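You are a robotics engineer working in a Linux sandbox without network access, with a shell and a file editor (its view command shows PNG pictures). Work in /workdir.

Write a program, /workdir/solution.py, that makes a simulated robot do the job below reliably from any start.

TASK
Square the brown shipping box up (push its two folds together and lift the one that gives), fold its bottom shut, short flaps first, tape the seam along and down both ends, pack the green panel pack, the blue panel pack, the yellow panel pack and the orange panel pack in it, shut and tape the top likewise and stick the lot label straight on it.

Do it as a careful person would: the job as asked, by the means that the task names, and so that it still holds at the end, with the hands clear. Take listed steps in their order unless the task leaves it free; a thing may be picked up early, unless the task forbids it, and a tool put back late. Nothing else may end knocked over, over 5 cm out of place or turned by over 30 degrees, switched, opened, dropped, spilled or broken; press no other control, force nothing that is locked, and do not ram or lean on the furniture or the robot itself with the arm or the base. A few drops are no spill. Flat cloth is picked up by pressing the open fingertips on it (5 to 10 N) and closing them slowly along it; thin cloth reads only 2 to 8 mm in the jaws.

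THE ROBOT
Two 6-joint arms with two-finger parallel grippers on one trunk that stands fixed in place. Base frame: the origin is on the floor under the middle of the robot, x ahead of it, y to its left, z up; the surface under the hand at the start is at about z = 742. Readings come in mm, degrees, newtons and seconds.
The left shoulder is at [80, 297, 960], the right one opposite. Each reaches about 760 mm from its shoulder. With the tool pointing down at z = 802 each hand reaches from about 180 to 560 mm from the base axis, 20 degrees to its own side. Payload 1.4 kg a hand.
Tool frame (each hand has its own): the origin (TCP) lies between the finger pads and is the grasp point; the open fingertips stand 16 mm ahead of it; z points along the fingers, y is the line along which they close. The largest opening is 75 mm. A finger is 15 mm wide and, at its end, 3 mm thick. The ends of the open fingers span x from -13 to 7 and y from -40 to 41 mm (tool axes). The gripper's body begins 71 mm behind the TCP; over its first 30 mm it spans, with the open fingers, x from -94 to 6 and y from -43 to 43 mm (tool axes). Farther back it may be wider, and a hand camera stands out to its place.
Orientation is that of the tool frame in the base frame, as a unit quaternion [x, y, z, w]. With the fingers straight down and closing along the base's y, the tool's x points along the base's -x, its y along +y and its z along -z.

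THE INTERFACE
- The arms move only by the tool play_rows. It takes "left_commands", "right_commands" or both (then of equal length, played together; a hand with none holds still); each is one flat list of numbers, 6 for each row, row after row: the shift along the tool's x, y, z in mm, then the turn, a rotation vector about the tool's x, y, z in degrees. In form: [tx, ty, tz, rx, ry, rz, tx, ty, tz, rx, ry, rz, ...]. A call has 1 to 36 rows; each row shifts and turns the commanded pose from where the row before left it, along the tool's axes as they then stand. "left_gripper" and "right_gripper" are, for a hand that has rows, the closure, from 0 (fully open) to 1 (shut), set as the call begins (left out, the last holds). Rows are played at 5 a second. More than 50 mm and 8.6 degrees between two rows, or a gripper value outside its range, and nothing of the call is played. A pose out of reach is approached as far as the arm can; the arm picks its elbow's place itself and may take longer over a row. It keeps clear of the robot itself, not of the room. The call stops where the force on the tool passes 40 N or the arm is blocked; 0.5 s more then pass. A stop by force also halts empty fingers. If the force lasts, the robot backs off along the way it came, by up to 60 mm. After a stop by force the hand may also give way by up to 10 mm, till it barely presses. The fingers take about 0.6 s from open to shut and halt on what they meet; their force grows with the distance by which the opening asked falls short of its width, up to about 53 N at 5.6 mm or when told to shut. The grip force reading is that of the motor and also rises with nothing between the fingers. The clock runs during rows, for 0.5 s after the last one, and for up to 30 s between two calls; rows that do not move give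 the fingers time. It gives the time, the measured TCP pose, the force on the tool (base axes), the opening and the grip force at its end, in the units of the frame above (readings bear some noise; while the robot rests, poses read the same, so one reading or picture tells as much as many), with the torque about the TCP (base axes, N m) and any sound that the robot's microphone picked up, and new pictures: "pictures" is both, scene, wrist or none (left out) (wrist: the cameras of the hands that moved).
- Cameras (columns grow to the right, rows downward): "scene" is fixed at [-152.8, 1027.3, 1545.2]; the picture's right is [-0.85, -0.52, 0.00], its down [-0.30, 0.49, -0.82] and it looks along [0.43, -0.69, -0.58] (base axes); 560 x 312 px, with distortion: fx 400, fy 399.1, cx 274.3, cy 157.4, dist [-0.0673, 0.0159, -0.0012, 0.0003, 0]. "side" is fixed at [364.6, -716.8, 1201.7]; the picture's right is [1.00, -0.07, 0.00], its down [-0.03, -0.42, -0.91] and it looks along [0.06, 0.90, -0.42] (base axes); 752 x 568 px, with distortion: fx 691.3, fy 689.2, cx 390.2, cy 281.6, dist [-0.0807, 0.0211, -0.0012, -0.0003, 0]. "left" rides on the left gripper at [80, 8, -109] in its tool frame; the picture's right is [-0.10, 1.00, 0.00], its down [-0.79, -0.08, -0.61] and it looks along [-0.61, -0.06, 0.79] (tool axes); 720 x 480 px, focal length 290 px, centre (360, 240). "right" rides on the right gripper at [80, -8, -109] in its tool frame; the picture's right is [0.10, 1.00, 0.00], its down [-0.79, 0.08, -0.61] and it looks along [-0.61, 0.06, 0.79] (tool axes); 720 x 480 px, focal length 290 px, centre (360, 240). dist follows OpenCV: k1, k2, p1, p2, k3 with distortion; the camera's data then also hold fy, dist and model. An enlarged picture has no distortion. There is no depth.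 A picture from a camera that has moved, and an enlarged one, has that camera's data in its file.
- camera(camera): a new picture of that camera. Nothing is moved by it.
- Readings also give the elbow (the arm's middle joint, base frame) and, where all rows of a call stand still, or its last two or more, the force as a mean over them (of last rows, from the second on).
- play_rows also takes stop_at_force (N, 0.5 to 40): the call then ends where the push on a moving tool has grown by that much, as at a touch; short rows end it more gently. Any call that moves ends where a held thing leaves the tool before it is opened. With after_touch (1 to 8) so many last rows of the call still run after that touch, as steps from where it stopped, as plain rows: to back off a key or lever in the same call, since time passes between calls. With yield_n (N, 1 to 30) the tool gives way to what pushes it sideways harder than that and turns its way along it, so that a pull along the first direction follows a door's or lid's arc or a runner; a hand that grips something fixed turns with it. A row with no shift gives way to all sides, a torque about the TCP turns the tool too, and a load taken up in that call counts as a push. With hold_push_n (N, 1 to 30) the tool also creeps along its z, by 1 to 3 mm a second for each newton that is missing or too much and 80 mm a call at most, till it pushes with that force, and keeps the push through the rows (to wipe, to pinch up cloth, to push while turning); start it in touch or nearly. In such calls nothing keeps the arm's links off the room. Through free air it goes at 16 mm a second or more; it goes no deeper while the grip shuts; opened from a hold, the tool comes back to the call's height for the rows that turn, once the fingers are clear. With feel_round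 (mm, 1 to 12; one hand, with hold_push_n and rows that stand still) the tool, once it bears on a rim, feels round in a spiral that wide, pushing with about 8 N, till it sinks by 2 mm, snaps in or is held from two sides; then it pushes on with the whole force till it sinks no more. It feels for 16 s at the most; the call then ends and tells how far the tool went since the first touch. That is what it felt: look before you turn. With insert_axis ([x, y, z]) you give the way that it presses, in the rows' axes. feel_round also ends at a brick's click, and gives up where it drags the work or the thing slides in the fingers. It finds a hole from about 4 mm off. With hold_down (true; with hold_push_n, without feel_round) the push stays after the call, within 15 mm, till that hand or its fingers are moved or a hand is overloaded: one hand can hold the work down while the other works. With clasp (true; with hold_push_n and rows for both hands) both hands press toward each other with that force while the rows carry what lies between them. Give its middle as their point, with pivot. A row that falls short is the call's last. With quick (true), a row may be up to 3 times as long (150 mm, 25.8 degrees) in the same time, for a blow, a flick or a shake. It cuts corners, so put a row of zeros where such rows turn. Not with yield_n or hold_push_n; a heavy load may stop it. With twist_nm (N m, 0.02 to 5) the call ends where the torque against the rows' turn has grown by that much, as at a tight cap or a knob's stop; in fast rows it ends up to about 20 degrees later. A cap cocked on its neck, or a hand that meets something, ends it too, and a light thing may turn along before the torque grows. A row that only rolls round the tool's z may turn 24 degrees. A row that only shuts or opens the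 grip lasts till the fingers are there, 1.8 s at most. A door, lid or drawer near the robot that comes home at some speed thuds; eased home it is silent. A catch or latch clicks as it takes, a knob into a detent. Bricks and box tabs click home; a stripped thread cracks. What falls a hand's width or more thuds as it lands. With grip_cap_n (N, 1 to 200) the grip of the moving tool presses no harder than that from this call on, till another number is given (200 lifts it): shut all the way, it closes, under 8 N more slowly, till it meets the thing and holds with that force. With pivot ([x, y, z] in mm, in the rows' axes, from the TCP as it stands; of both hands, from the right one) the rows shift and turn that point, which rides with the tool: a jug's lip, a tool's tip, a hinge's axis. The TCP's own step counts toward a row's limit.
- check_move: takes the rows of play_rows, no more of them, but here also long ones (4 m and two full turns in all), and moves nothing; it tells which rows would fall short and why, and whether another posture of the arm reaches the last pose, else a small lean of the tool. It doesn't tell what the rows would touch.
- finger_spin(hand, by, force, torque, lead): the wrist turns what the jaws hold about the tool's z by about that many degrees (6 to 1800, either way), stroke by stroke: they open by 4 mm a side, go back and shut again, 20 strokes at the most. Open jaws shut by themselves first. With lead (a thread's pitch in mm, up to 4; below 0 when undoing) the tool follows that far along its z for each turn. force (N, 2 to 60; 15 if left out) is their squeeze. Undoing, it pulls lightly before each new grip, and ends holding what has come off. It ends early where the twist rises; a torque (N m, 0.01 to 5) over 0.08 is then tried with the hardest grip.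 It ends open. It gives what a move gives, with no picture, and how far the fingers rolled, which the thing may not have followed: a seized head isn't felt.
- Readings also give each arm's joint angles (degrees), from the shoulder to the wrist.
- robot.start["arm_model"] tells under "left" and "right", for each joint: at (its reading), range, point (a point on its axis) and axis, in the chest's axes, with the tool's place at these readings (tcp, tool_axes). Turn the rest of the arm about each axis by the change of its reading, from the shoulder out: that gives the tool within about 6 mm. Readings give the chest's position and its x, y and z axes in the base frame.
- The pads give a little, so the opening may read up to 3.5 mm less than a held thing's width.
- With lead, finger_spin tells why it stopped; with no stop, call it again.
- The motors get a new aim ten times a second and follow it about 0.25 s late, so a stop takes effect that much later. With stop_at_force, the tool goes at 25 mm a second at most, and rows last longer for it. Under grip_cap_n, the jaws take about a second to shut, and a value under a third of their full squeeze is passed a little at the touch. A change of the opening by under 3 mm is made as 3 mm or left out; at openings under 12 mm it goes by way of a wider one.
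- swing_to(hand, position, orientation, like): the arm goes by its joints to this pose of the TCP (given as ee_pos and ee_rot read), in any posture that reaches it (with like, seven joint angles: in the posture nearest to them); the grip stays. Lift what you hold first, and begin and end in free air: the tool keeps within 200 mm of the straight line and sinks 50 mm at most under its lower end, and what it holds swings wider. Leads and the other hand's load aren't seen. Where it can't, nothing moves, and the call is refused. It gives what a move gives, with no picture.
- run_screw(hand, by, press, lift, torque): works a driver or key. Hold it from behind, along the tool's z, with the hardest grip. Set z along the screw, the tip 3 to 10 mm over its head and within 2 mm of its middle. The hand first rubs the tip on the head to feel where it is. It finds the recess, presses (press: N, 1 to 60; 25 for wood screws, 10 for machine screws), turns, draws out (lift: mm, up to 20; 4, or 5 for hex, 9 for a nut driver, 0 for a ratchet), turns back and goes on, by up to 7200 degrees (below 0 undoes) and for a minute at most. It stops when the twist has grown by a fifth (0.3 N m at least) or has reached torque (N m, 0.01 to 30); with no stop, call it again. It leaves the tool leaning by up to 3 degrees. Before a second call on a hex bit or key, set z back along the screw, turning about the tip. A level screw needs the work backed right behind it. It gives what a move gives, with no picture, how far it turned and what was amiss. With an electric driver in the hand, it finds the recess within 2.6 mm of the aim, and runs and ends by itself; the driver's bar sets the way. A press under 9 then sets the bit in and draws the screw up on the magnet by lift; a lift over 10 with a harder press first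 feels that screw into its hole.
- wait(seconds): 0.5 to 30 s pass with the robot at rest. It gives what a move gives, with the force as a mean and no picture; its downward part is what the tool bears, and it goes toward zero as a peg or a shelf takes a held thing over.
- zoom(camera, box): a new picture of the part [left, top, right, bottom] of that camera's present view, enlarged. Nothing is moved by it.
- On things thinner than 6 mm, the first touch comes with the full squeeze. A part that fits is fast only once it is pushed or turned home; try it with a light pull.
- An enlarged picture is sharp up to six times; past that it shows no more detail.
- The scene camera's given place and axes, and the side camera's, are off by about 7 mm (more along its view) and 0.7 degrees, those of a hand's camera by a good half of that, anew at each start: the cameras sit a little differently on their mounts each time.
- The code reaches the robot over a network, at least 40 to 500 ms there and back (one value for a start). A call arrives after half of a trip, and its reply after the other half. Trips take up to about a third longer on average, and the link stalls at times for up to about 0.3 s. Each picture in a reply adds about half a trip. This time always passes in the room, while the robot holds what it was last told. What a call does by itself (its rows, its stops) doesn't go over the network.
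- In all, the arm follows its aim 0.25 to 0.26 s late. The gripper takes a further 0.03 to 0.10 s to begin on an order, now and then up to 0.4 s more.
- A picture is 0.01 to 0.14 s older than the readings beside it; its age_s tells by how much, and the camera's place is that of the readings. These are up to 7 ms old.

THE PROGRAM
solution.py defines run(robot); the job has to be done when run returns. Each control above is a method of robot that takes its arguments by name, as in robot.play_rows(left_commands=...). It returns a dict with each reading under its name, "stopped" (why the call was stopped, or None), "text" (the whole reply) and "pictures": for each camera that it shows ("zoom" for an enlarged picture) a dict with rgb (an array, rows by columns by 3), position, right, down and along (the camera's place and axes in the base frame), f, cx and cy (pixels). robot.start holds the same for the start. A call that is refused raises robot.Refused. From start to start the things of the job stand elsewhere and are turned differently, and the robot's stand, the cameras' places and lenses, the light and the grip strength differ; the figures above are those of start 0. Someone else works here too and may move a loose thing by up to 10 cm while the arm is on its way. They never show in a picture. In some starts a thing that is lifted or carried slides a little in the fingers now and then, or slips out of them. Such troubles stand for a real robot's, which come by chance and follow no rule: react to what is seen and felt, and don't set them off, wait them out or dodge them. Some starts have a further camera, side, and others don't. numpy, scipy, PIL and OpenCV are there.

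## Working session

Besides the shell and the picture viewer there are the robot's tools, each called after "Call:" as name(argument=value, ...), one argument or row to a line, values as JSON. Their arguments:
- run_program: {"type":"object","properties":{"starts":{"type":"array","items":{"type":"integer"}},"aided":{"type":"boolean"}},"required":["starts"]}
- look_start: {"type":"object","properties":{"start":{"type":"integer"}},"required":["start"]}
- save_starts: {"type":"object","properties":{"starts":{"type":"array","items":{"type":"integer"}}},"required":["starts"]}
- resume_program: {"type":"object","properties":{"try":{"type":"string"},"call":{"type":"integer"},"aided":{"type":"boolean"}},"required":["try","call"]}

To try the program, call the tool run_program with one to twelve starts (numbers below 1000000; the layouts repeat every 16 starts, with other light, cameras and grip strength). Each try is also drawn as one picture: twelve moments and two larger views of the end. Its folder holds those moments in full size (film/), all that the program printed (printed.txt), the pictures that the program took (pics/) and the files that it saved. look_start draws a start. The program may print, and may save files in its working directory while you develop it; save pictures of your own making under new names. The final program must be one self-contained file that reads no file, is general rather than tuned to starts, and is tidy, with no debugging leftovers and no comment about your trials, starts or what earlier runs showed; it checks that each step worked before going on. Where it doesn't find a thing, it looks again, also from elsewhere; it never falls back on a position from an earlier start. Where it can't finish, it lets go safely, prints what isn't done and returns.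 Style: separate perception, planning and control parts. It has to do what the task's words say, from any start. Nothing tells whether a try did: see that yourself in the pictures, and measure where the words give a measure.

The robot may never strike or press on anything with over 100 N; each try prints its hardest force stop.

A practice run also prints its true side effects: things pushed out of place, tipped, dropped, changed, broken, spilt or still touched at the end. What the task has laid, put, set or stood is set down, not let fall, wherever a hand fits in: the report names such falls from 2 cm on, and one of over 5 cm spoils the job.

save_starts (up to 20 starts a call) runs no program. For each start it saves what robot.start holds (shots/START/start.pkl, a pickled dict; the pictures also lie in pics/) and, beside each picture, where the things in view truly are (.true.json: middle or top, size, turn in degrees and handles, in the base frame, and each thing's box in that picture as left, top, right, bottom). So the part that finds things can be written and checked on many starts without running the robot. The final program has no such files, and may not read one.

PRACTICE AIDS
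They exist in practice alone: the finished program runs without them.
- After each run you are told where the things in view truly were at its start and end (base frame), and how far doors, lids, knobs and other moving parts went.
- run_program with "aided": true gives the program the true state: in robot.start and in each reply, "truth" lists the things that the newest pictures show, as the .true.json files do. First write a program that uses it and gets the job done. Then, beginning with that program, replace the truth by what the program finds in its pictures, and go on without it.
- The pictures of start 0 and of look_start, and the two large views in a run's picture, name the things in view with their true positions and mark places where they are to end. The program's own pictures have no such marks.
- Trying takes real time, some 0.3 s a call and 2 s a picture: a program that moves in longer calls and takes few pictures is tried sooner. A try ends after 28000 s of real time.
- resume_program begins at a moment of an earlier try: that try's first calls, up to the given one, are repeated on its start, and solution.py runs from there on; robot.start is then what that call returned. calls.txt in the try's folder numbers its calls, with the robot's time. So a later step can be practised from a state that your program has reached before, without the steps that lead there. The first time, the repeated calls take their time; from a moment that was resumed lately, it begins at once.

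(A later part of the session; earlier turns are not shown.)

```bash
cd /workdir && cat src/55_strokes.py src/60_clearance.py
```

```text
# ======================================================================================
# Planning: where the fingers go for each piece of work
# ======================================================================================

FINGERTIP, TIP_FRONT, TIP_MIDDLE, TIP_BACK = vec(0, 0, 16), vec(5, 0, 16), vec(-3, 0, 16), vec(-8, 0, 16)
TAPING_YAW = -48.0
CLASP_FORCE = 6.0
CARRY_GRIP, WORK_GRIP = Pose((15, 0, 0), DOWN), Pose((45, 0, 0), turn(EZ, 180) @ DOWN)      # the tool in the gun's frame
TAB_DEPTH = 48.0
PACK_SLOTS = ((-3, 30, 0), (-3, -30, 0), (-16, 30, 1), (-16, -30, 1))       # x, y and layer in the box


class Step:
    """A true tool pose, with the force that a point of the tool is to exert there."""

    def __init__(self, pose, push=(0, 0, 0), at=FINGERTIP):
        self.pose, self.push, self.at = pose, np.array(push, float), np.array(at, float)

    def blend(self, other, part):
        at = other.at if not self.push.any() else self.at if not other.push.any() else self.at + (other.at - self.at) * part
        return Step(self.pose.blend(other.pose, part), self.push + (other.push - self.push) * part, at)

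    def forces(self, load=None):
        """The outside forces on the tool, each as (point in the tool frame, force)."""
        return [(self.at, -self.push)] * bool(self.push.any()) + ([(load.centre, -EZ * load.thing.weight)] if load else [])


def as_step(goal):
    return goal if isinstance(goal, Step) else Step(goal)


class Load:
    """A thing in a hand; `grip` is the tool's pose in the thing's frame."""

    def __init__(self, thing, grip):
        self.thing, self.grip = thing, grip
        self.centre, self.spheres = grip.inv() @ thing.centre, placed_spheres(grip.inv(), thing.spheres)


def lean(toward, angle, x):
    """The tool pointing down, its tip leaning by this angle toward a level direction."""
    return axes(-EZ * cosd(angle) + unit(toward) * sind(angle), x)


def tip_step(frame, point, R, at=FINGERTIP, push=(0, 0, 0)):
    """A point of the tool at a place, with an attitude and a push, all given in a thing's frame."""
    return Step(frame @ Pose(np.asarray(point, float) - R @ at, R), frame.R @ push, at)


def touch(point, normal, R, force=0, away=0, drag=(0, 0, 0)):
    """The shut fingertips pressing on a surface along its inward normal, or standing off from it."""
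    lead = (cuboid((16, 5, 0)) @ (normal @ R)).max()
    return tip_step(Pose(), point - normal * (away + lead), R, TIP_MIDDLE, normal * force + drag)


def attitudes(toward, leans=(50, 35, 20), sways=(0, 20, -20, 35, -35, 50, -50)):
    """Attitudes of a tool that points down and leans toward a level direction."""
    return [axes(-EZ + toward * np.tan(np.radians(a)) + np.cross(EZ, toward) * np.tan(np.radians(b)), turn(EZ, spin) @ -toward)
            for a in leans for b in sways for spin in (0, 45, -45, 90, -90, 135, -135, 180)]


def flat_press(flat, hand, force=0, away=0, drag=(0, 0, 0)):
    """A fingertip on top of the flat box, steep enough to take it along."""
    point = flat @ ((-50, -25, 9) if hand == 'left' else (170, -25, 11))
    return touch(point, -EZ, lean(outward(hand, point), 12, -outward(hand, point)), force, away, drag)


def dragging_path(flat, goal, hand, force=8):
    """One hand's part in drawing the flat box over the table."""
    way = flat_press(goal, hand).pose.p - flat_press(flat, hand).pose.p
    drag = way / (np.linalg.norm(way) + 10) * force * .45
    return ([flat_press(flat, hand, 0, 40), flat_press(flat, hand), flat_press(flat, hand, force)]
            + [flat_press(flat.blend(goal, part), hand, force, 0, drag) for part in (0, .5, 1)]
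            + [flat_press(goal, hand, force), flat_press(goal, hand), flat_press(goal, hand, 0, 40)])


def fold_stop(flat, away=0, height=0):
    """The left fingertip on the mat behind the left fold."""
    return tip_step(flat, (-LONG_WALL / 2 - away, 0, height), turn(EX, 12) @ lean(EX, 45, -EY))


def fold_lift(flat, angle, radius=135, height=3):
    """The right fingertip under the right end wall, which is raised by this angle."""
    point = (LONG_WALL / 2 + radius * cosd(angle), 0, height + radius * sind(angle))
    return tip_step(flat, point, lean(-EX, 25 + min(angle, 90) / 6, -EY))


def squaring_strokes(flat, shift, start=0):
    """Both hands' ways that push the folds together, raise the right one, shift the sleeve and bend it past square."""
    shifted = flat @ Pose(EX * shift)
    return {
        'ready': {'left': [fold_stop(flat, 15, 22)], 'right': [fold_lift(flat, 0, 162, 22)]},
        'raise': {'left': [fold_stop(flat)],
                  'right': [fold_lift(flat, start, 135, 1)] + [fold_lift(flat, a) for a in np.arange(start + 2.5, 80, 2.5)]},
        'shift': {'left': [fold_stop(shifted, 0, 3)], 'right': [fold_lift(shifted, 80)]},
        'pass': {'right': [fold_lift(shifted, a) for a in np.arange(82.5, 106, 2.5)] + [fold_lift(shifted, 105, 122)]},
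        'leave': {'left': [fold_stop(shifted, 25, 13), fold_stop(shifted, 130, 130)]},
        'bend': {'right': [fold_lift(shifted, a, 120) for a in range(108, 151, 3)]},
        'ease': {'right': [fold_lift(shifted, 135, 150)] + [fold_lift(shifted, a, 165) for a in range(130, 104, -5)]
                          + [fold_lift(shifted, 100, 185)]}}


def pitched(angle):
    """The direction across a box that lies this far from straight up, toward its far side."""
    return EY * sind(angle) + EZ * cosd(angle)


def end_clasp(frame, hand, pitch, slant, force=0, away=0):
    """Both open fingertips on an end wall; the frame lies midway between the end walls."""
    inward = SIDE[hand] * EX
    R = axes(inward * cosd(slant) + pitched(pitch) * sind(slant), pitched(pitch))
    return tip_step(frame, -inward * (HALF_LENGTH + away), R, TIP_BACK, inward * force)


def end_pin(frame, hand, pitch, spin, force=0, away=0):
    """The shut fingertips on an end wall, nearly square to it, so that they hold it by friction."""
    inward = SIDE[hand] * EX
    R = axes(inward * cosd(15) + pitched(pitch) * sind(15), pitched(spin))
    return touch(frame @ (-inward * HALF_LENGTH), frame.R @ inward, frame.R @ R, force, away)


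def clasped(at, stations, force=CLASP_FORCE):
    """A hand's way in to an end wall, pressing on it through the stations, and out again."""
    first, last = stations[0], stations[-1]
    return ([at(*first, 0, 22), at(*first, 0, 0), at(*first, force, 0)] + [at(*station, force, 0) for station in stations]
            + [at(*last, force, 0), at(*last, 0, 0), at(*last, 0, 22)])


def rolling_path(tube, spot, hand, pitch):
    """One hand's part in tipping the lying sleeve away from the robot, onto its top flaps at the work spot."""
    def at(angle, lift, force, away):
        middle = at_height(tube.blend(spot, angle / 90), MAT_Z + (HALF_SLEEVE - 1) * sind(angle) + HALF_WIDTH * cosd(angle) + lift)
        return end_clasp(middle @ Pose(20 * pitched(angle)), hand, pitch + angle, 14, force, away)
    return clasped(at, [(0, 0)] + [(angle, 15) for angle in range(0, 91, 15)] + [(90, 5), (90, 0)])


def flipping_path(box, spot, hand, first_pitch, last_pitch, spin):
    """One hand's part in turning the upturned box over about its long axis, onto the work spot."""
    def at(angle, z, force, away):
        pitch = first_pitch + (last_pitch - first_pitch) * angle / 180
        return end_pin(at_height(box.blend(spot, angle / 180), MAT_Z + z), hand, pitch, spin + .96 * angle, force, away)
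    return clasped(at, [(0, 93), (0, 115)] + [(angle, 138) for angle in range(24, 145, 24)] + [(180, 104), (180, 89), (180, 81)])


def sliding_path(box, goal, hand, pitch, spin):
    """One hand's part in shifting the box along the table by its end walls."""
    def at(part, force, away):
        return end_pin(at_height(box.blend(goal, part), MAT_Z + 78), hand, pitch, spin, force, away)
    return clasped(at, [(0,), (.5,), (1,)])


def aligning_path(tube, goal, hand, pitch):
    """One hand's part in shoving and turning the lying sleeve by its end walls."""
    def at(part, force, away):
        return end_clasp(at_height(tube.blend(goal, part), MAT_Z + 95), hand, pitch, 35, force, away)
    return clasped(at, [(0,), (.5,), (1,)], 3)


def short_flap(box, hand, angle, radius=45, force=0, tilt=None, aside=0):
    """A fingertip on the short flap at its own end of the box, which is folded in by this angle."""
    inward = SIDE[hand] * EX
    normal = inward * cosd(angle) - EZ * sind(angle)
    tilt = np.interp(angle, (0, 90, 130, 165), (55, 35, 22, 10)) if tilt is None else tilt
    point = -inward * SHORT_HINGE + (0, aside, -4) + radius * (EZ * cosd(angle) + inward * sind(angle)) - 2 * normal
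    return tip_step(box, point, lean(inward, tilt, -inward), TIP_FRONT, force * normal)


def long_flap(box, hand, angle, radius=58, force=0, aside=0):
    """The left fingertip on the far long flap or the right one on the near flap, which is folded in by this angle."""
    along, inward = SIDE[hand] * EX, -SIDE[hand] * EY
    normal = inward * cosd(angle) - EZ * sind(angle)
    point = -inward * LONG_HINGE - along * aside + radius * (EZ * cosd(angle) + inward * sind(angle)) - normal * (2 + 5 * cosd(angle))
    return tip_step(box, point, lean(along, 52, -along), TIP_FRONT, force * normal)


def wall_push(box, hand, way, ends, R, force=0, away=0):
    """A fingertip beside a corner, on an end wall or a long wall, where it turns the box this way round."""
    side = SIDE[hand]
    point, normal = ((-HALF_LENGTH, -55 * way, 0), EX) if ends else ((-80, HALF_WIDTH * way, 0), -way * EY)
    return touch(box @ (side * vec(*point) - EZ * 25), box.R @ normal * side, R, force, away)


def seam_hold(box, height=0, force=0):
    """The left fingertips astride the seam, holding both long flaps down."""
    return tip_step(box, (-60, 0, 2 + height), lean(EX, 30, -EX), FINGERTIP, -EZ * force)


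def roller_step(box, grip, x, z, swing, push=(0, 0, 0)):
    """The gun nose down over the seam with its roller's axis here, the nose swung ahead by this angle."""
    nose, back = -EZ * cosd(swing) - EX * sind(swing), EX * cosd(swing) - EZ * sind(swing)
    return tip_step(box, (x, 0, z), axes(np.cross(nose, back), nose) @ grip.R, grip.inv() @ GUN_ROLLER, push)


def taping_strokes(box, grip):
    """The gun's way up the right end wall, along the seam, down the left end wall, through the cut and off."""
    at = partial(roller_step, box, grip)
    wall, right, left, down = HALF_LENGTH + 12, (-5.5, 0, 0), (5.5, 0, 0), (0, 0, -6.5)
    return {
        'ready': [at(wall + 25, -TAB_DEPTH, 10)],
        'up': [at(wall, -TAB_DEPTH, 10)] + [at(wall, -TAB_DEPTH, 10, right)] * 3 + [at(wall, -12, 10, right), at(wall, -12, 10)],
        'over': [at(wall + 1, 10, 10), at(118, 17, 10), at(102, 14, 10)] + [at(102, 14, 10, down)] * 3 + [at(45, 14, 5, down)],
        'along': [at(0, 14, -5, down), at(-30, 14, -12, down), at(-60, 14, -20, down), at(-101, 14, -38, down), at(-101, 14, -38)],
        'down': [at(-118, 16, -44), at(-wall - 3, 6, -48), at(-wall, -12, -48)] + [at(-wall, -12, -48, left)] * 3
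                + [at(-wall, -TAB_DEPTH, -48, left)] * 2,
        'cut': [at(-wall, -TAB_DEPTH, -36, (4, 0, 0))] * 2 + [at(-wall, -TAB_DEPTH, -36), at(-wall - 25, 5 - TAB_DEPTH, -36)],
        'off': [at(-wall - 25, 50, -36)]}


def pack_grips(thing, hand, tilts=(0,)):
    """Ways to hold a pack across its width, as tool poses in its frame; a tilt stretches the arm's reach."""
    out = outward(hand, thing.pose.p) @ thing.pose.R
    return [Pose((way * 4, 0, -4), axes(np.clip(out * np.tan(np.radians(tilt)), (-1, -.2, 0), (1, .2, 0)) - EZ, way * EX))
            for tilt in tilts for way in (1, -1)]


def packing_path(box, hand, load, slot, tilt):
    """The tool's way in between the upright flaps and down, leaning toward the box's middle, till the pack stands in its slot."""
    def holding(R, x, y, z):
        corners = (load.grip.inv() @ cuboid(*load.thing.bulk[0])) @ (box.R @ R).T
        return at_height(Pose(box @ (x, y, 0) - corners.mean(0), box.R @ R), z - corners[:, 2].min())
    (x, y, floor), inward = slot, SIDE[hand] * EX
    upright = axes((x, y, -215), -inward)
    return [holding(lean(inward + EY * .6, tilt, -inward), x / 2, y * .7, box.p[2] + FLAP + 8),
            holding(upright, x, y, box.p[2] - 22), holding(upright, x, y, floor + 8), holding(upright, x, y, floor - 3)]


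def label_grip(bearing, tilt, way):
    """The tool in the label's frame, pinching its free end from this bearing."""
    toward = level(90 - bearing)
    z = toward * cosd(tilt) - EZ * sind(tilt)
    return Pose(vec(-.4 * bearing, -34, 0) - z * 8, axes(z, way * np.cross(EZ, toward)))


# ======================================================================================
# Planning: clearance and free routes
# ======================================================================================

ROUTE_MARGIN = 22.0


@lru_cache(maxsize=64)
def hand_spheres(opening):
    """The hand as spheres (x, y, z, radius) in the tool frame."""
    layers = ((12, (-9, 3), 4), (2, (-19, -8, 2), 5), (-12, (-31, -15, 0), 7), (-28, (-45, -24, -3), 9),
              (-44, (-60, -42, -23, -5), 11), (-58, (-76, -53, -30, -7), 13))
    fingers = [(x, side * (opening / 2 + .9 * r), z, r) for side in (-1, 1) for z, xs, r in layers for x in xs]
    body = [(x, y, -86, 19) for x in (-78, -55, -33, -10) for y in (-27, 0, 27)] + [(-44, 0, z, 34) for z in (-118, -142, -166)]
    camera = [(x, 0, -114, 10) for x in (10, 26, 42, 58)] + [(82, 0, -112, 22)]
    return np.array(fingers + body + camera, float)


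class Body:
    """An arm with its hand, and with what that holds, as spheres."""

    def __init__(self, arm, opening, load=None):
        self.arm = arm
        self.hand = hand_spheres(opening) if load is None else np.vstack([hand_spheres(opening), load])
        self.radii = np.r_[self.hand[:, 3], [36] * 4, [33] * 7, [45] * 6]

    def centres(self, q):
        tool, points, directions = self.arm.chain(q + self.arm.errors[:6])
        wrist = tool @ (-HAND_OFFSET, 0, -HAND_LENGTH)
        forearm = turn(directions[2], np.degrees(np.arctan2(60, 245))) @ (points[3] - points[2]) * 245 / FOREARM
        return self.arm.errors[6:9] + np.vstack([
            tool @ self.hand[:, :3], wrist + np.outer((50, 72), unit(points[4] - wrist)),
            points[3] + np.outer((-10, 10), directions[3]), points[3] - np.outer(np.linspace(.12, 1, 7), forearm),
            points[1] + np.outer(np.linspace(.25, 1, 6), points[2] - points[1])])

    def spheres(self, q):
        return np.column_stack([self.centres(q), self.radii])


def apart(spheres, others):
    return (cdist(spheres[:, :3], others[:, :3]) - spheres[:, 3:] - others[:, 3]).min()


class Space:
    """What a moving arm has to keep clear of: blocks, and spheres of the other arm."""

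    def __init__(self, blocks, spheres=None):
        self.R, self.half = np.array([b.pose.R for b in blocks]), np.array([b.half for b in blocks])[:, None]
        self.origin = np.array([b.pose.p @ b.pose.R for b in blocks])[:, None]
        self.spheres = spheres

    def gaps(self, spheres):
        """Each sphere's distance to the nearest obstacle."""
        out = np.abs(spheres[:, :3] @ self.R - self.origin) - self.half
        gaps = (np.linalg.norm(np.maximum(out, 0), axis=2) + np.minimum(out.max(2), 0)).min(0)
        if self.spheres is not None:
            gaps = np.minimum(gaps, (cdist(spheres[:, :3], self.spheres[:, :3]) - self.spheres[:, 3]).min(1))
        return gaps - spheres[:, 3]

    def clearance(self, body, q):
        return self.gaps(body.spheres(q)).min()


def find_route(body, space, start, goal):
    """Joint angles to pass, in straight joint moves, so as to get from start to goal untouched."""
    ends = [(s[:, :3], space.gaps(s) - 2) for s in (body.spheres(start), body.spheres(goal))]
    weights = vec(7, 7, 6, 4, 3, 2)       # rough mm per degree

    def free(q):
        spheres = body.spheres(q)
        needs = [gaps + .25 * np.linalg.norm(spheres[:, :3] - centres, axis=1) for centres, gaps in ends]
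        return (space.gaps(spheres) >= np.minimum(np.minimum(*needs), ROUTE_MARGIN)).all()

    def passable(a, b):
        count = int(np.linalg.norm((b - a) * weights) / 14) + 1
        order = np.argsort(np.arange(count) * .618 % 1)[::-1]
        return all(free(a + (b - a) * (k + .5) / count) for k in order)

    def shortened(route):
        if len(route) < 3:
            return route
        skip = next(k for k in range(len(route) - 1, 0, -1) if k == 1 or passable(route[0], route[k]))
        return route[:1] + shortened(route[skip:])

    if passable(start, goal):
        return [goal]
    random = np.random.default_rng(0)
    trees = [[[start]], [[goal]]]
    for attempt in range(2500):
        grown, other = trees[attempt % 2], trees[1 - attempt % 2]
        spread = vec(15, 20, 20, 25, 25, 25) * random.uniform(.2, 1 + attempt / 300)
        aim = np.clip(start + (goal - start) * random.random() + spread * random.normal(size=6), *(JOINT_RANGE + (4, -4)).T)
        branch = min(grown, key=lambda b: np.linalg.norm((b[-1] - aim) * weights))
        new = branch[-1] + (aim - branch[-1]) * min(1, random.uniform(40, 200) / np.linalg.norm((aim - branch[-1]) * weights))
        if not (free(new) and passable(branch[-1], new)):
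            continue
        grown.append(branch + [new])
        for meeting in (other[0], min(other, key=lambda b: np.linalg.norm((b[-1] - new) * weights))):
            if passable(new, meeting[-1]):
                route = grown[-1] + meeting[::-1]
                return shortened(route[::-1] if attempt % 2 else route)[1:]
    raise Setback('no free way for the %s arm' % body.arm.hand)
```

```bash
cd /workdir && cat src/65_planner.py src/70_control.py
```

```text
# ======================================================================================
# Planning: choosing places, grips and attitudes
# ======================================================================================

AMPLE = 20.0        # a rating, in mm to spare, that needs no bettering
HOVER = 75.0
PACK_OPENING, GUN_OPENING = 66.0, 60.0


class Motion:
    """One hand's waypoints, with its opening and what it holds."""

    def __init__(self, hand, steps, opening=0, load=None):
        self.hand, self.steps, self.opening, self.load = hand, [as_step(step) for step in steps], opening, load


def best(options, rating):
    """The first of the best-rated options, and its rating; `rating(option, floor)` may give up at the floor."""
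    choice, top = None, -np.inf
    for option in options:
        score = rating(option, top)
        if score > top:
            choice, top = option, score
        if top >= AMPLE:
            break
    return choice, top


def need(choice, score, what, least=-3):
    if score < least:
        raise Setback('there is no room or reach to ' + what)
    return choice


def facing_robot(x, y):
    """The box's pose at a place, turned so that both hands can clasp its ends."""
    return flat_pose((x, y, MAT_Z), -90 + y / 7)


def footprint(pose, size, centre=(0, 0, 0)):
    """Low spheres that cover a rectangle on the table."""
    xs, ys = (np.linspace(-1, 1, int(length / 28) + 1) * (length / 2 - 16) for length in size[:2])
    return np.array([(*(pose @ (centre[0] + x, centre[1] + y, 0))[:2], TABLE_Z + 30, 24) for x in xs for y in ys])


class Planner:
    """Chooses among the ways to do a piece of work by their reach and clearance."""

    def __init__(self, arms, scene):
        self.arms, self.scene = arms, scene

    def space(self, *without, spheres=None):
        return Space(self.scene.blocks(*without), spheres)

    def spheres(self, motion, step):
        arm = self.arms[motion.hand]
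        return Body(arm, motion.opening, motion.load and motion.load.spheres).spheres(arm.angles_for(step.pose)[0])

    def swept(self, motions):
        return np.vstack([self.spheres(motion, step) for motion in motions for step in motion.steps])

    def rate(self, motion, floor=-np.inf, space=None, touched=None):
        """What a motion has to spare in reach and clearance; near the fingertips it may come close to what it touches."""
        score = AMPLE
        for step in motion.steps:
            score = min(score, 3 * self.arms[motion.hand].angles_for(step.pose, step.forces(motion.load))[1])
            if score <= floor:
                return score
        for step, surface in zip(motion.steps, touched or itertools.repeat(None)) if space else ():
            spheres = self.spheres(motion, step)
            gaps = space.gaps(spheres)
            if surface:
                from_tip = np.linalg.norm(spheres[:, :3] - step.pose @ step.at, axis=1)
                gaps = np.minimum(gaps, surface.gaps(spheres) + np.maximum(0, 25 - .3 * from_tip))
            score = min(score, gaps.min())
            if score <= floor:
                break
        return score

    def choose(self, motions, space, touched=None):
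        return best(motions, partial(self.rate, space=space, touched=touched))

    def over_table(self, *without):
        """The obstacles for a hand that works right down at the table top."""
        return Space(self.scene.blocks(*without)[1:])

    def in_the_way(self, spheres):
        low = spheres[spheres[:, 2] - spheres[:, 3] < GUN_Z + 45]
        return [name for name in ('tape gun',) + PACK_COLOURS
                if name in self.scene and self.scene[name].pose and Space(self.scene[name].blocks()).gaps(low).min() < 5]

    # ---- looking

    def viewpoint(self, hand, point, bearing, space, distance=340, steepness=48):
        """A tool pose whose camera sees a point in the free part of its picture, looking about along this bearing."""
        def pose(turned, tilted, nearer, roll):
            ray = level(bearing + turned) * cosd(steepness + tilted) - EZ * sind(steepness + tilted)
            R = axes(ray, level(bearing + turned + 90)) @ turn(EZ, roll) @ turn(EX, -20)
            return Pose(point - ray * distance * (1 - nearer / 100), R) @ self.arms[hand].mount().inv()
        changes = sorted(itertools.product((0, 20, -20, 40, -40, 65, -65), (0, -10, 10, -20), (0, 15), (0, 30, -30, 60, -60)),
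                         key=lambda change: np.abs(change) @ (1, 2, 1.5, .6))
        motion = need(*self.choose((Motion(hand, [pose(*change)], WIDEST) for change in changes), space), 'look at the work', 5)
        return motion.steps[0].pose

    # ---- the box

    def roll(self, tube, spot, hand, space):
        return self.choose((Motion(hand, rolling_path(tube, spot, hand, pitch), WIDEST) for pitch in (112, 118, 106, 124, 100, 130, 94)), space)

    def flip(self, box, spot, hand, space):
        options = itertools.product((130, 150, 110), (180, 200, 160, 220), (100, 85, 118))
        return self.choose((Motion(hand, flipping_path(box, spot, hand, *option)) for option in options), space)

    def slide(self, box, goal, hand, space):
        options = itertools.product((175, 155, 195, 135, 215), (90, 270, 60, 120, 240, 300))
        return self.choose((Motion(hand, sliding_path(box, goal, hand, *option)) for option in options), space)

    def align(self, tube, goal, hand, space):
        return self.choose((Motion(hand, aligning_path(tube, goal, hand, pitch), WIDEST) for pitch in (140, 125, 155, 170)), space)

    def spin(self, box, goal, hand, space, ends=False):
        way = np.sign(wrap(goal.yaw - box.yaw))
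        stations = [box.blend(at_height(goal, box.p[2]), part) for part in (0, 0, 0, .25, .5, .75, 1, 1, 1)]
        presses = [(0, 22), (0, 0)] + [(1, 0)] * 5 + [(0, 0), (0, 22)]
        normal = unit(wall_push(stations[4], hand, way, ends, DOWN, 1).push)
        motions = (Motion(hand, [wall_push(at, hand, way, ends, R, *press) for at, press in zip(stations, presses)])
                   for R in attitudes(normal, (45, 30, 10), (0, 25, -25, 45, -45)))
        return self.choose(motions, space, [Space(standing_box(box.p[2], 90, 90).blocks(at)) for at in stations])

    def both(self, way, start, goal, *without, **options):
        """Both hands' motions in moving the box, and their joint rating."""
        motions, scores = zip(*(way(start, goal, hand, self.space('box', *without), **options) for hand in HANDS))
        return list(motions), min(scores)

    def work_at(self, spot):
        """The main motions of all the work on the standing box at this spot."""
        motions = [motion for way in (self.roll, self.flip) for motion in self.both(way, spot, spot, 'tape gun', *PACK_COLOURS)[0]]
        for rim in (UPTURNED_RIM, UPRIGHT_RIM):
            box, turned = at_height(spot, rim), flat_pose(at_height(spot, rim).p, TAPING_YAW)
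            motions += [Motion(hand, [short_flap(box, hand, -30, 55), short_flap(box, hand, 160, 45, 4.5), long_flap(box, hand, -15),
                                      long_flap(box, hand, 20, 58, 7), long_flap(box, hand, 90, 58, 7)]) for hand in HANDS]
            steps = [stroke[-1] for stroke in taping_strokes(turned, WORK_GRIP).values()]
            motions.append(Motion('right', steps, 22, Load(self.scene['tape gun'], WORK_GRIP)))
        load = Load(pack('blue'), Pose((-4, 0, -4), DOWN))
        return motions + [Motion(hand, packing_path(box, hand, load, (0, 30, MAT_Z + 47), 30)[:2], 46, load) for hand in HANDS]

    def work_spot(self):
        """Where the box is to stand for all the work on it, and the room that this work takes, as spheres."""
        space, plans = self.space('box', 'tape gun', *PACK_COLOURS), []
        for x, y in itertools.product((395, 380, 410), (-20, 0, -40, -60)):
            spot = facing_robot(x, y)
            motions = self.work_at(spot)
            room = np.vstack([self.swept(motions), (x, y, TABLE_Z + 30, np.hypot(HALF_LENGTH, HALF_WIDTH) + 15)])
            score = min(self.scene.inset([spot.p]) - 80, *(self.rate(motion, space=space) for motion in motions))
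            plans.append((score - 1.5 * len(self.in_the_way(room)), spot, room))
        score, spot, room = max(plans, key=lambda plan: plan[0])
        return need(spot, score, 'work on the box', -15), room

    def squaring(self, flat, goal, shift, spot, floor=-np.inf):
        """The rating of squaring the box up after drawing it to a goal, and the room that this takes."""
        tube, strokes = goal @ Pose(EX * shift), squaring_strokes(goal, shift)
        motions = [Motion(hand, path[::-8]) for stroke in strokes.values() for hand, path in stroke.items()]
        motions += [Motion('left', [fold_stop(goal, 15)]), Motion('right', [fold_lift(goal, 0, 162, 0)])]
        motions += [Motion(hand, dragging_path(flat, goal, hand)[3:6:2]) for hand in HANDS if goal is not flat]
        space = self.over_table('box', 'tape gun', *PACK_COLOURS)
        lying = footprint(goal, *sleeve().bulk[0])
        score = min(self.scene.inset(lying) + 25, AMPLE if goal is flat else space.gaps(lying).min() + 15)
        for motion in motions:
            score = min(score, self.rate(motion, floor, space)) if score > floor else score
        if score <= floor:
            return score, None
        rolls, rolling = self.both(self.roll, tube, spot, 'tape gun', *PACK_COLOURS)
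        room = [self.swept(motions + rolls), footprint(tube, *sleeve(90).bulk[0])]
        if goal is not flat:
            passed = np.vstack([footprint(flat.blend(goal, part), *sleeve().bulk[0]) for part in (.35, .7, 1)])
            room.append(passed[Space(sleeve().blocks(flat.moved(EZ * 22))).gaps(passed) > -20])
        return min(score, rolling), np.vstack(room)

    def squaring_plan(self, flat, spot, may_drag):
        """Where to draw the flat box, how far to shift it as it opens, and the room needed."""
        options = [(flat, shift) for shift in (0, 30, -30, 60, -60, 90, 120)]
        for x, y, shift in itertools.product((420, 445, 400), (0, -30, 30, -60), (0, 50, 100)) if may_drag else ():
            options.append((facing_robot(x, y) @ Pose(-EX * shift), shift))

        def cost(goal, shift):
            return abs(shift) / 60 + (0 if goal is flat else 3 + flat.gap(goal)[0] / 60)

        def rating(option, floor):
            score, room = self.squaring(flat, *option, spot, floor + cost(*option)) if 12 - cost(*option) > floor else (floor, None)
            return floor if room is None else min(score, 12) - cost(*option) - 3 * len(self.in_the_way(room))
        (goal, shift), _ = best(sorted(options, key=lambda option: cost(*option)), rating)
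        return goal, shift, self.squaring(flat, goal, shift, spot)[1]

    def steadying(self, box, load):
        """Where the left fingertips hold the box down beside the seam while the gun passes."""
        strokes = taping_strokes(box, load.grip)
        passing = Motion('right', strokes['over'][-1:] + strokes['along'][:-1] + strokes['down'][1::5] + strokes['cut'][-1:], 22, load)
        spots = [box @ (x, 58, 1.5) for x in (-40, 0, 40)]
        motions = (Motion('left', [touch(spot, -EZ, R, 0, 22), touch(spot, -EZ, R), touch(spot, -EZ, R, 14)])
                   for spot in spots for R in attitudes(-box.R[:, 1]) + attitudes(box.R[:, 0]))
        top = Space(standing_box(box.p[2], 90, 90).blocks(box))
        return self.choose(motions, self.space('box', spheres=self.swept([passing])), [top] * 3)

    # ---- loose things

    def gripping(self, thing, pose, hand, grip, opening, floor=-np.inf):
        """The rating of a grip on a thing that lies at this pose."""
        tool = pose @ grip
        return self.rate(Motion(hand, [tool, tool.moved(EZ * 55)], opening), floor, self.over_table(thing.name))

    def pack_grip(self, thing, hand, tilts):
        return best(pack_grips(thing, hand, tilts), lambda grip, floor: self.gripping(thing, thing.pose, hand, grip, PACK_OPENING)
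                    - 12 * np.linalg.norm(grip.R[:2, 2]))

    def parking(self, thing, near, hand, grips, opening, room, bearings):
        """The nearest place outside the room where a thing can lie, turned from the arm's line by one of these bearings."""
        room = room[room[:, 2] - room[:, 3] < GUN_Z + 50]
        space, poses = Space(self.scene.blocks(thing.name)[1:], room), []
        for x, y, bearing in itertools.product(range(180, 620, 20), range(140, 760, 20), bearings):
            place = vec(x, y * SIDE[hand], thing.z)
            poses.append(flat_pose(place, heading(outward(hand, place)) + bearing))

        def rating(pose, floor):
            spheres = placed_spheres(pose, thing.spheres)
            score = self.scene.inset(spheres) - 10
            score = min(score, space.gaps(spheres).min()) if score > floor else score
            for grip in grips:
                score = min(score, self.gripping(thing, pose, hand, grip, opening, floor)) if score > floor else score
            return score
        poses.sort(key=lambda pose: vec(1, .5) @ near.gap(pose))
        return need(*best(poses, rating), 'put the %s aside' % thing.name, 0)

    def labelling(self, label, box):
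        """How the left hand pinches the label, and where on the box's top it lays it."""
        space, top = self.space('lot label'), Space(self.scene['box'].blocks())
        feeder, others = Space(label.blocks()[:1]), self.space('box')

        def rating(option, floor):
            grip, place = option
            pinch = label.pose @ grip
            taking = Motion('left', [pinch @ Pose(-EZ * 40), pinch, pinch.moved(label.pose.R @ (0, -25, 70))], 22)
            score = self.rate(taking, floor, space, [feeder] * 3)
            laying = Motion('left', [(place @ grip).moved(EZ * height) for height in (5, 60)])
            return min(score, self.rate(laying, floor, others, [top] * 2)) if score > floor else score
        grips = [label_grip(bearing, tilt, way) for tilt in (18, 24, 30) for bearing in (0, 15, -15, 30, -30, 45, -45) for way in (-1, 1)]
        places = [box @ flat_pose((0, y, 3), yaw) for y in (38, -38) for yaw in (-90, 90)]
        return need(*best(itertools.product(grips, places), rating), 'put the label on')


# ======================================================================================
# Control: moving the hands
# ======================================================================================

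ROWS_PER_CALL = 36


class Rig:
    """Moves the hands by their true poses and keeps the latest readings."""

    def __init__(self, robot):
        self.robot, self.reading = robot, robot.start
        self.arms = {hand: Arm(hand) for hand in HANDS}
        self.aim = {hand: self.read_pose(hand) for hand in HANDS}
        self.last = dict.fromkeys(HANDS)
        self.loads = dict.fromkeys(HANDS)
        self.unsure = dict.fromkeys(HANDS, False)

    def read_pose(self, hand):
        return Pose(self.reading[hand + '_ee_pos'], Rotation.from_quat(self.reading[hand + '_ee_rot']).as_matrix())

    def angles(self, hand):
        return np.array(self.reading[hand + '_joint angles'])[[0, 1, 3, 4, 5, 6]]

    def asked(self, hand):
        return self.arms[hand].inverse(self.aim[hand])[0]

    def opening(self, hand):
        return self.reading[hand + '_width']

    def force(self, hand):
        return np.array(self.reading.get(hand + '_mean force') or self.reading[hand + '_force'])

    def torques(self, hand):
        """Outside torques on the joints, from how far the motors trail their command."""
        return np.clip((self.angles(hand) - self.asked(hand)) / JOINT_GIVE, -3, 3)

    def tool(self, hand):
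        """Where the tool truly is."""
        return self.arms[hand].correction(self.angles(hand), self.torques(hand)) @ self.read_pose(hand)

    def weight(self, hand):
        return Step(None).forces(self.loads[hand])

    def target(self, hand):
        """The true pose that the present command stands for."""
        return self.last[hand].pose if self.last[hand] else self.arms[hand].pose_at(self.asked(hand), self.weight(hand))

    def angles_for(self, hand, goal):
        step = as_step(goal)
        return self.arms[hand].angles_for(step.pose, step.forces(self.loads[hand]))

    def look(self, *hands):
        """New pictures from these hands' cameras, once they have come to rest."""
        self.play({hand: [self.aim[hand]] for hand in hands}, pictures='wrist')
        return [View(self.reading['pictures'][hand], self.arms[hand], self.angles(hand), self.opening(hand), self.torques(hand),
                     Body(self.arms[OTHER[hand]], self.opening(OTHER[hand])).spheres(self.angles(OTHER[hand]))) for hand in hands]

    def play(self, commands, openings=None, **options):
        """Plays commanded poses, one a row; tells whether a touch that was asked for ended them."""
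        count = max(map(len, commands.values()))
        commands = {hand: poses + poses[-1:] * (count - len(poses)) for hand, poses in commands.items()}
        for first in range(0, count, ROWS_PER_CALL):
            parts = {hand: [self.aim[hand]] + poses[first:first + ROWS_PER_CALL] for hand, poses in commands.items()}
            arguments = {hand + '_gripper': 1 - float(mm) / WIDEST for hand, mm in (openings or {}).items() if mm is not None}
            for hand, poses in parts.items():
                steps = [a.inv() @ b for a, b in zip(poses, poses[1:])]
                arguments[hand + '_commands'] = [float(x) for step in steps for x in (*step.p, *to_rotvec(step.R))]
            self.reading = self.robot.play_rows(**arguments, **options)
            self.aim.update({hand: poses[-1] for hand, poses in parts.items()})
            short = [hand for hand in parts if self.reading['stopped'] or hand + ' hand out of reach' in self.reading['text']]
            for hand in short:
                self.aim[hand], self.last[hand], self.unsure[hand] = self.aim_after_stop(hand, parts[hand]), None, True
            if short and self.reading['stopped'] and 'stop_at_force' in options:
                return True
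            if short:
                raise Setback('the %s hand stopped short (%s)' % (short[0], self.reading['stopped'] or 'out of reach'))
        return False

    def aim_after_stop(self, hand, poses):
        """A touch leaves the command on the rows' line, as far along as the tool got; other stops leave it at the tool."""
        if not self.reading['stopped']:
            arm, q = self.arms[hand], self.angles(hand)
            return arm.forward(q - JOINT_GIVE * arm.torques(q, self.weight(hand)))
        if 'now the measured one' in self.reading['stopped']:
            return self.read_pose(hand)
        named = re.search(r'row (\d+)', self.reading['stopped'])
        last = min(int(named.group(1)), len(poses) - 1) if named else len(poses) - 1
        first = max(last - 3, 0) if named else 0
        line = [poses[i].blend(poses[i + 1], part) for i in range(first, last) for part in np.linspace(0, 1, 11)]
        now = self.read_pose(hand)
        return min(line[::-1] or poses[:1], key=lambda pose: np.hypot(*(pose.gap(now) * vec(1, 3))))

    def resync(self, hand):
        """In free air: makes the robot's commanded pose the known one again."""
        aim = self.aim[hand]
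        self.reading = self.robot.swing_to(hand=hand, position=aim.p.tolist(), orientation=Rotation.from_matrix(aim.R).as_quat().tolist(),
                                           like=list(self.reading[hand + '_joint angles']))
        self.unsure[hand] = False

    def follow(self, paths, openings=None, step=30, spin=6, rest=0, **options):
        """Leads the hands through their waypoints together, `step` mm and `spin` degrees a row at most."""
        at = {hand: self.last[hand] or Step(self.target(hand)) for hand in paths}
        drift = {hand: self.asked(hand) - self.angles_for(hand, at[hand])[0] for hand in paths}
        commands = {hand: [] for hand in paths}
        for i in range(max(map(len, paths.values()))):
            to = {hand: as_step(path[min(i, len(path) - 1)]) for hand, path in paths.items()}
            count = 1
            for hand in paths:
                now, then = (commands[hand] or [self.aim[hand]])[-1], self.arms[hand].forward(self.angles_for(hand, to[hand])[0])
                count = max(count, int(np.ceil(np.max(now.gap(then) / vec(step, spin)))))
            for hand in paths:
                for part in np.arange(1, count + 1) / count:
                    q = self.angles_for(hand, at[hand].blend(to[hand], part))[0] + drift[hand] * (1 - part) * (i == 0)
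                    commands[hand].append(self.arms[hand].forward(q))
            at = to
        self.last.update(at)
        return self.play({hand: poses + poses[-1:] * rest for hand, poses in commands.items()}, openings, **options)

    def move(self, hand, *waypoints, **options):
        return self.follow({hand: waypoints}, **options)

    def shift(self, hand, by, **options):
        return self.move(hand, self.target(hand).moved(by), **options)

    def grip(self, hand, opening, rows=3, **options):
        self.play({hand: [self.aim[hand]] * rows}, {hand: opening}, **options)

    def overshoot(self, hand):
        """How far the pressing point of the tool lies beyond its intended place, along its push."""
        step = self.last[hand]
        return (self.tool(hand) @ step.at - step.pose @ step.at) @ unit(step.push)

    def sweep(self, routes, openings=None, pace=1.0):
        """Leads the arms by their joints through lists of joint angles."""
        commands = {}
        for hand, route in routes.items():
            if self.unsure[hand]:
                self.resync(hand)
            arm = self.arms[hand]
            commands[hand], at, self.last[hand] = [], self.asked(hand), None
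            for q in route:
                probe = [arm.forward(at + (q - at) * part) for part in np.linspace(0, 1, 21)]
                count = int(np.ceil(max(1, 20 * np.max([a.gap(b) / vec(42, 8) / pace for a, b in zip(probe, probe[1:])]))))
                commands[hand] += [arm.forward(at + (q - at) * (k + 1) / count) for k in range(count)]
                commands[hand] += commands[hand][-1:] * (q is not route[-1])
                at = q
        self.play(commands, openings)

    def body(self, hand, opening=0):
        return Body(self.arms[hand], max(self.opening(hand), opening), self.loads[hand] and self.loads[hand].spheres)

    def spheres(self, hand):
        return self.body(hand).spheres(self.angles(hand))

    def travel(self, hand, goal, blocks, opening=None):
        """Takes a hand through free air to a pose, clear of the blocks and of the other arm."""
        arm, pose = self.arms[hand], as_step(goal).pose
        route = find_route(self.body(hand, opening or 0), Space(blocks, self.spheres(OTHER[hand])),
                           arm.angles_for(self.target(hand))[0], arm.angles_for(pose)[0])
        route = [q - JOINT_GIVE * arm.torques(q, self.weight(hand)) for q in route[:-1]] + [self.angles_for(hand, pose)[0]]
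        self.sweep({hand: route}, {hand: opening}, .7 if self.loads[hand] else 1)
        if self.tool(hand).gap(pose)[0] > 25:
            raise Setback('something holds the %s arm back' % hand)

    def settle(self, hand, tolerance=1.0):
        """Nudges a resting hand until it is truly where it was sent."""
        goal = self.target(hand)
        for _ in range(2):
            tool, target = self.tool(hand), self.target(hand)
            if not tolerance < np.max(tool.gap(goal) / vec(1, .7)) < 10:
                break
            self.move(hand, Pose(target.p + goal.p - tool.p, goal.R @ tool.R.T @ target.R))
```

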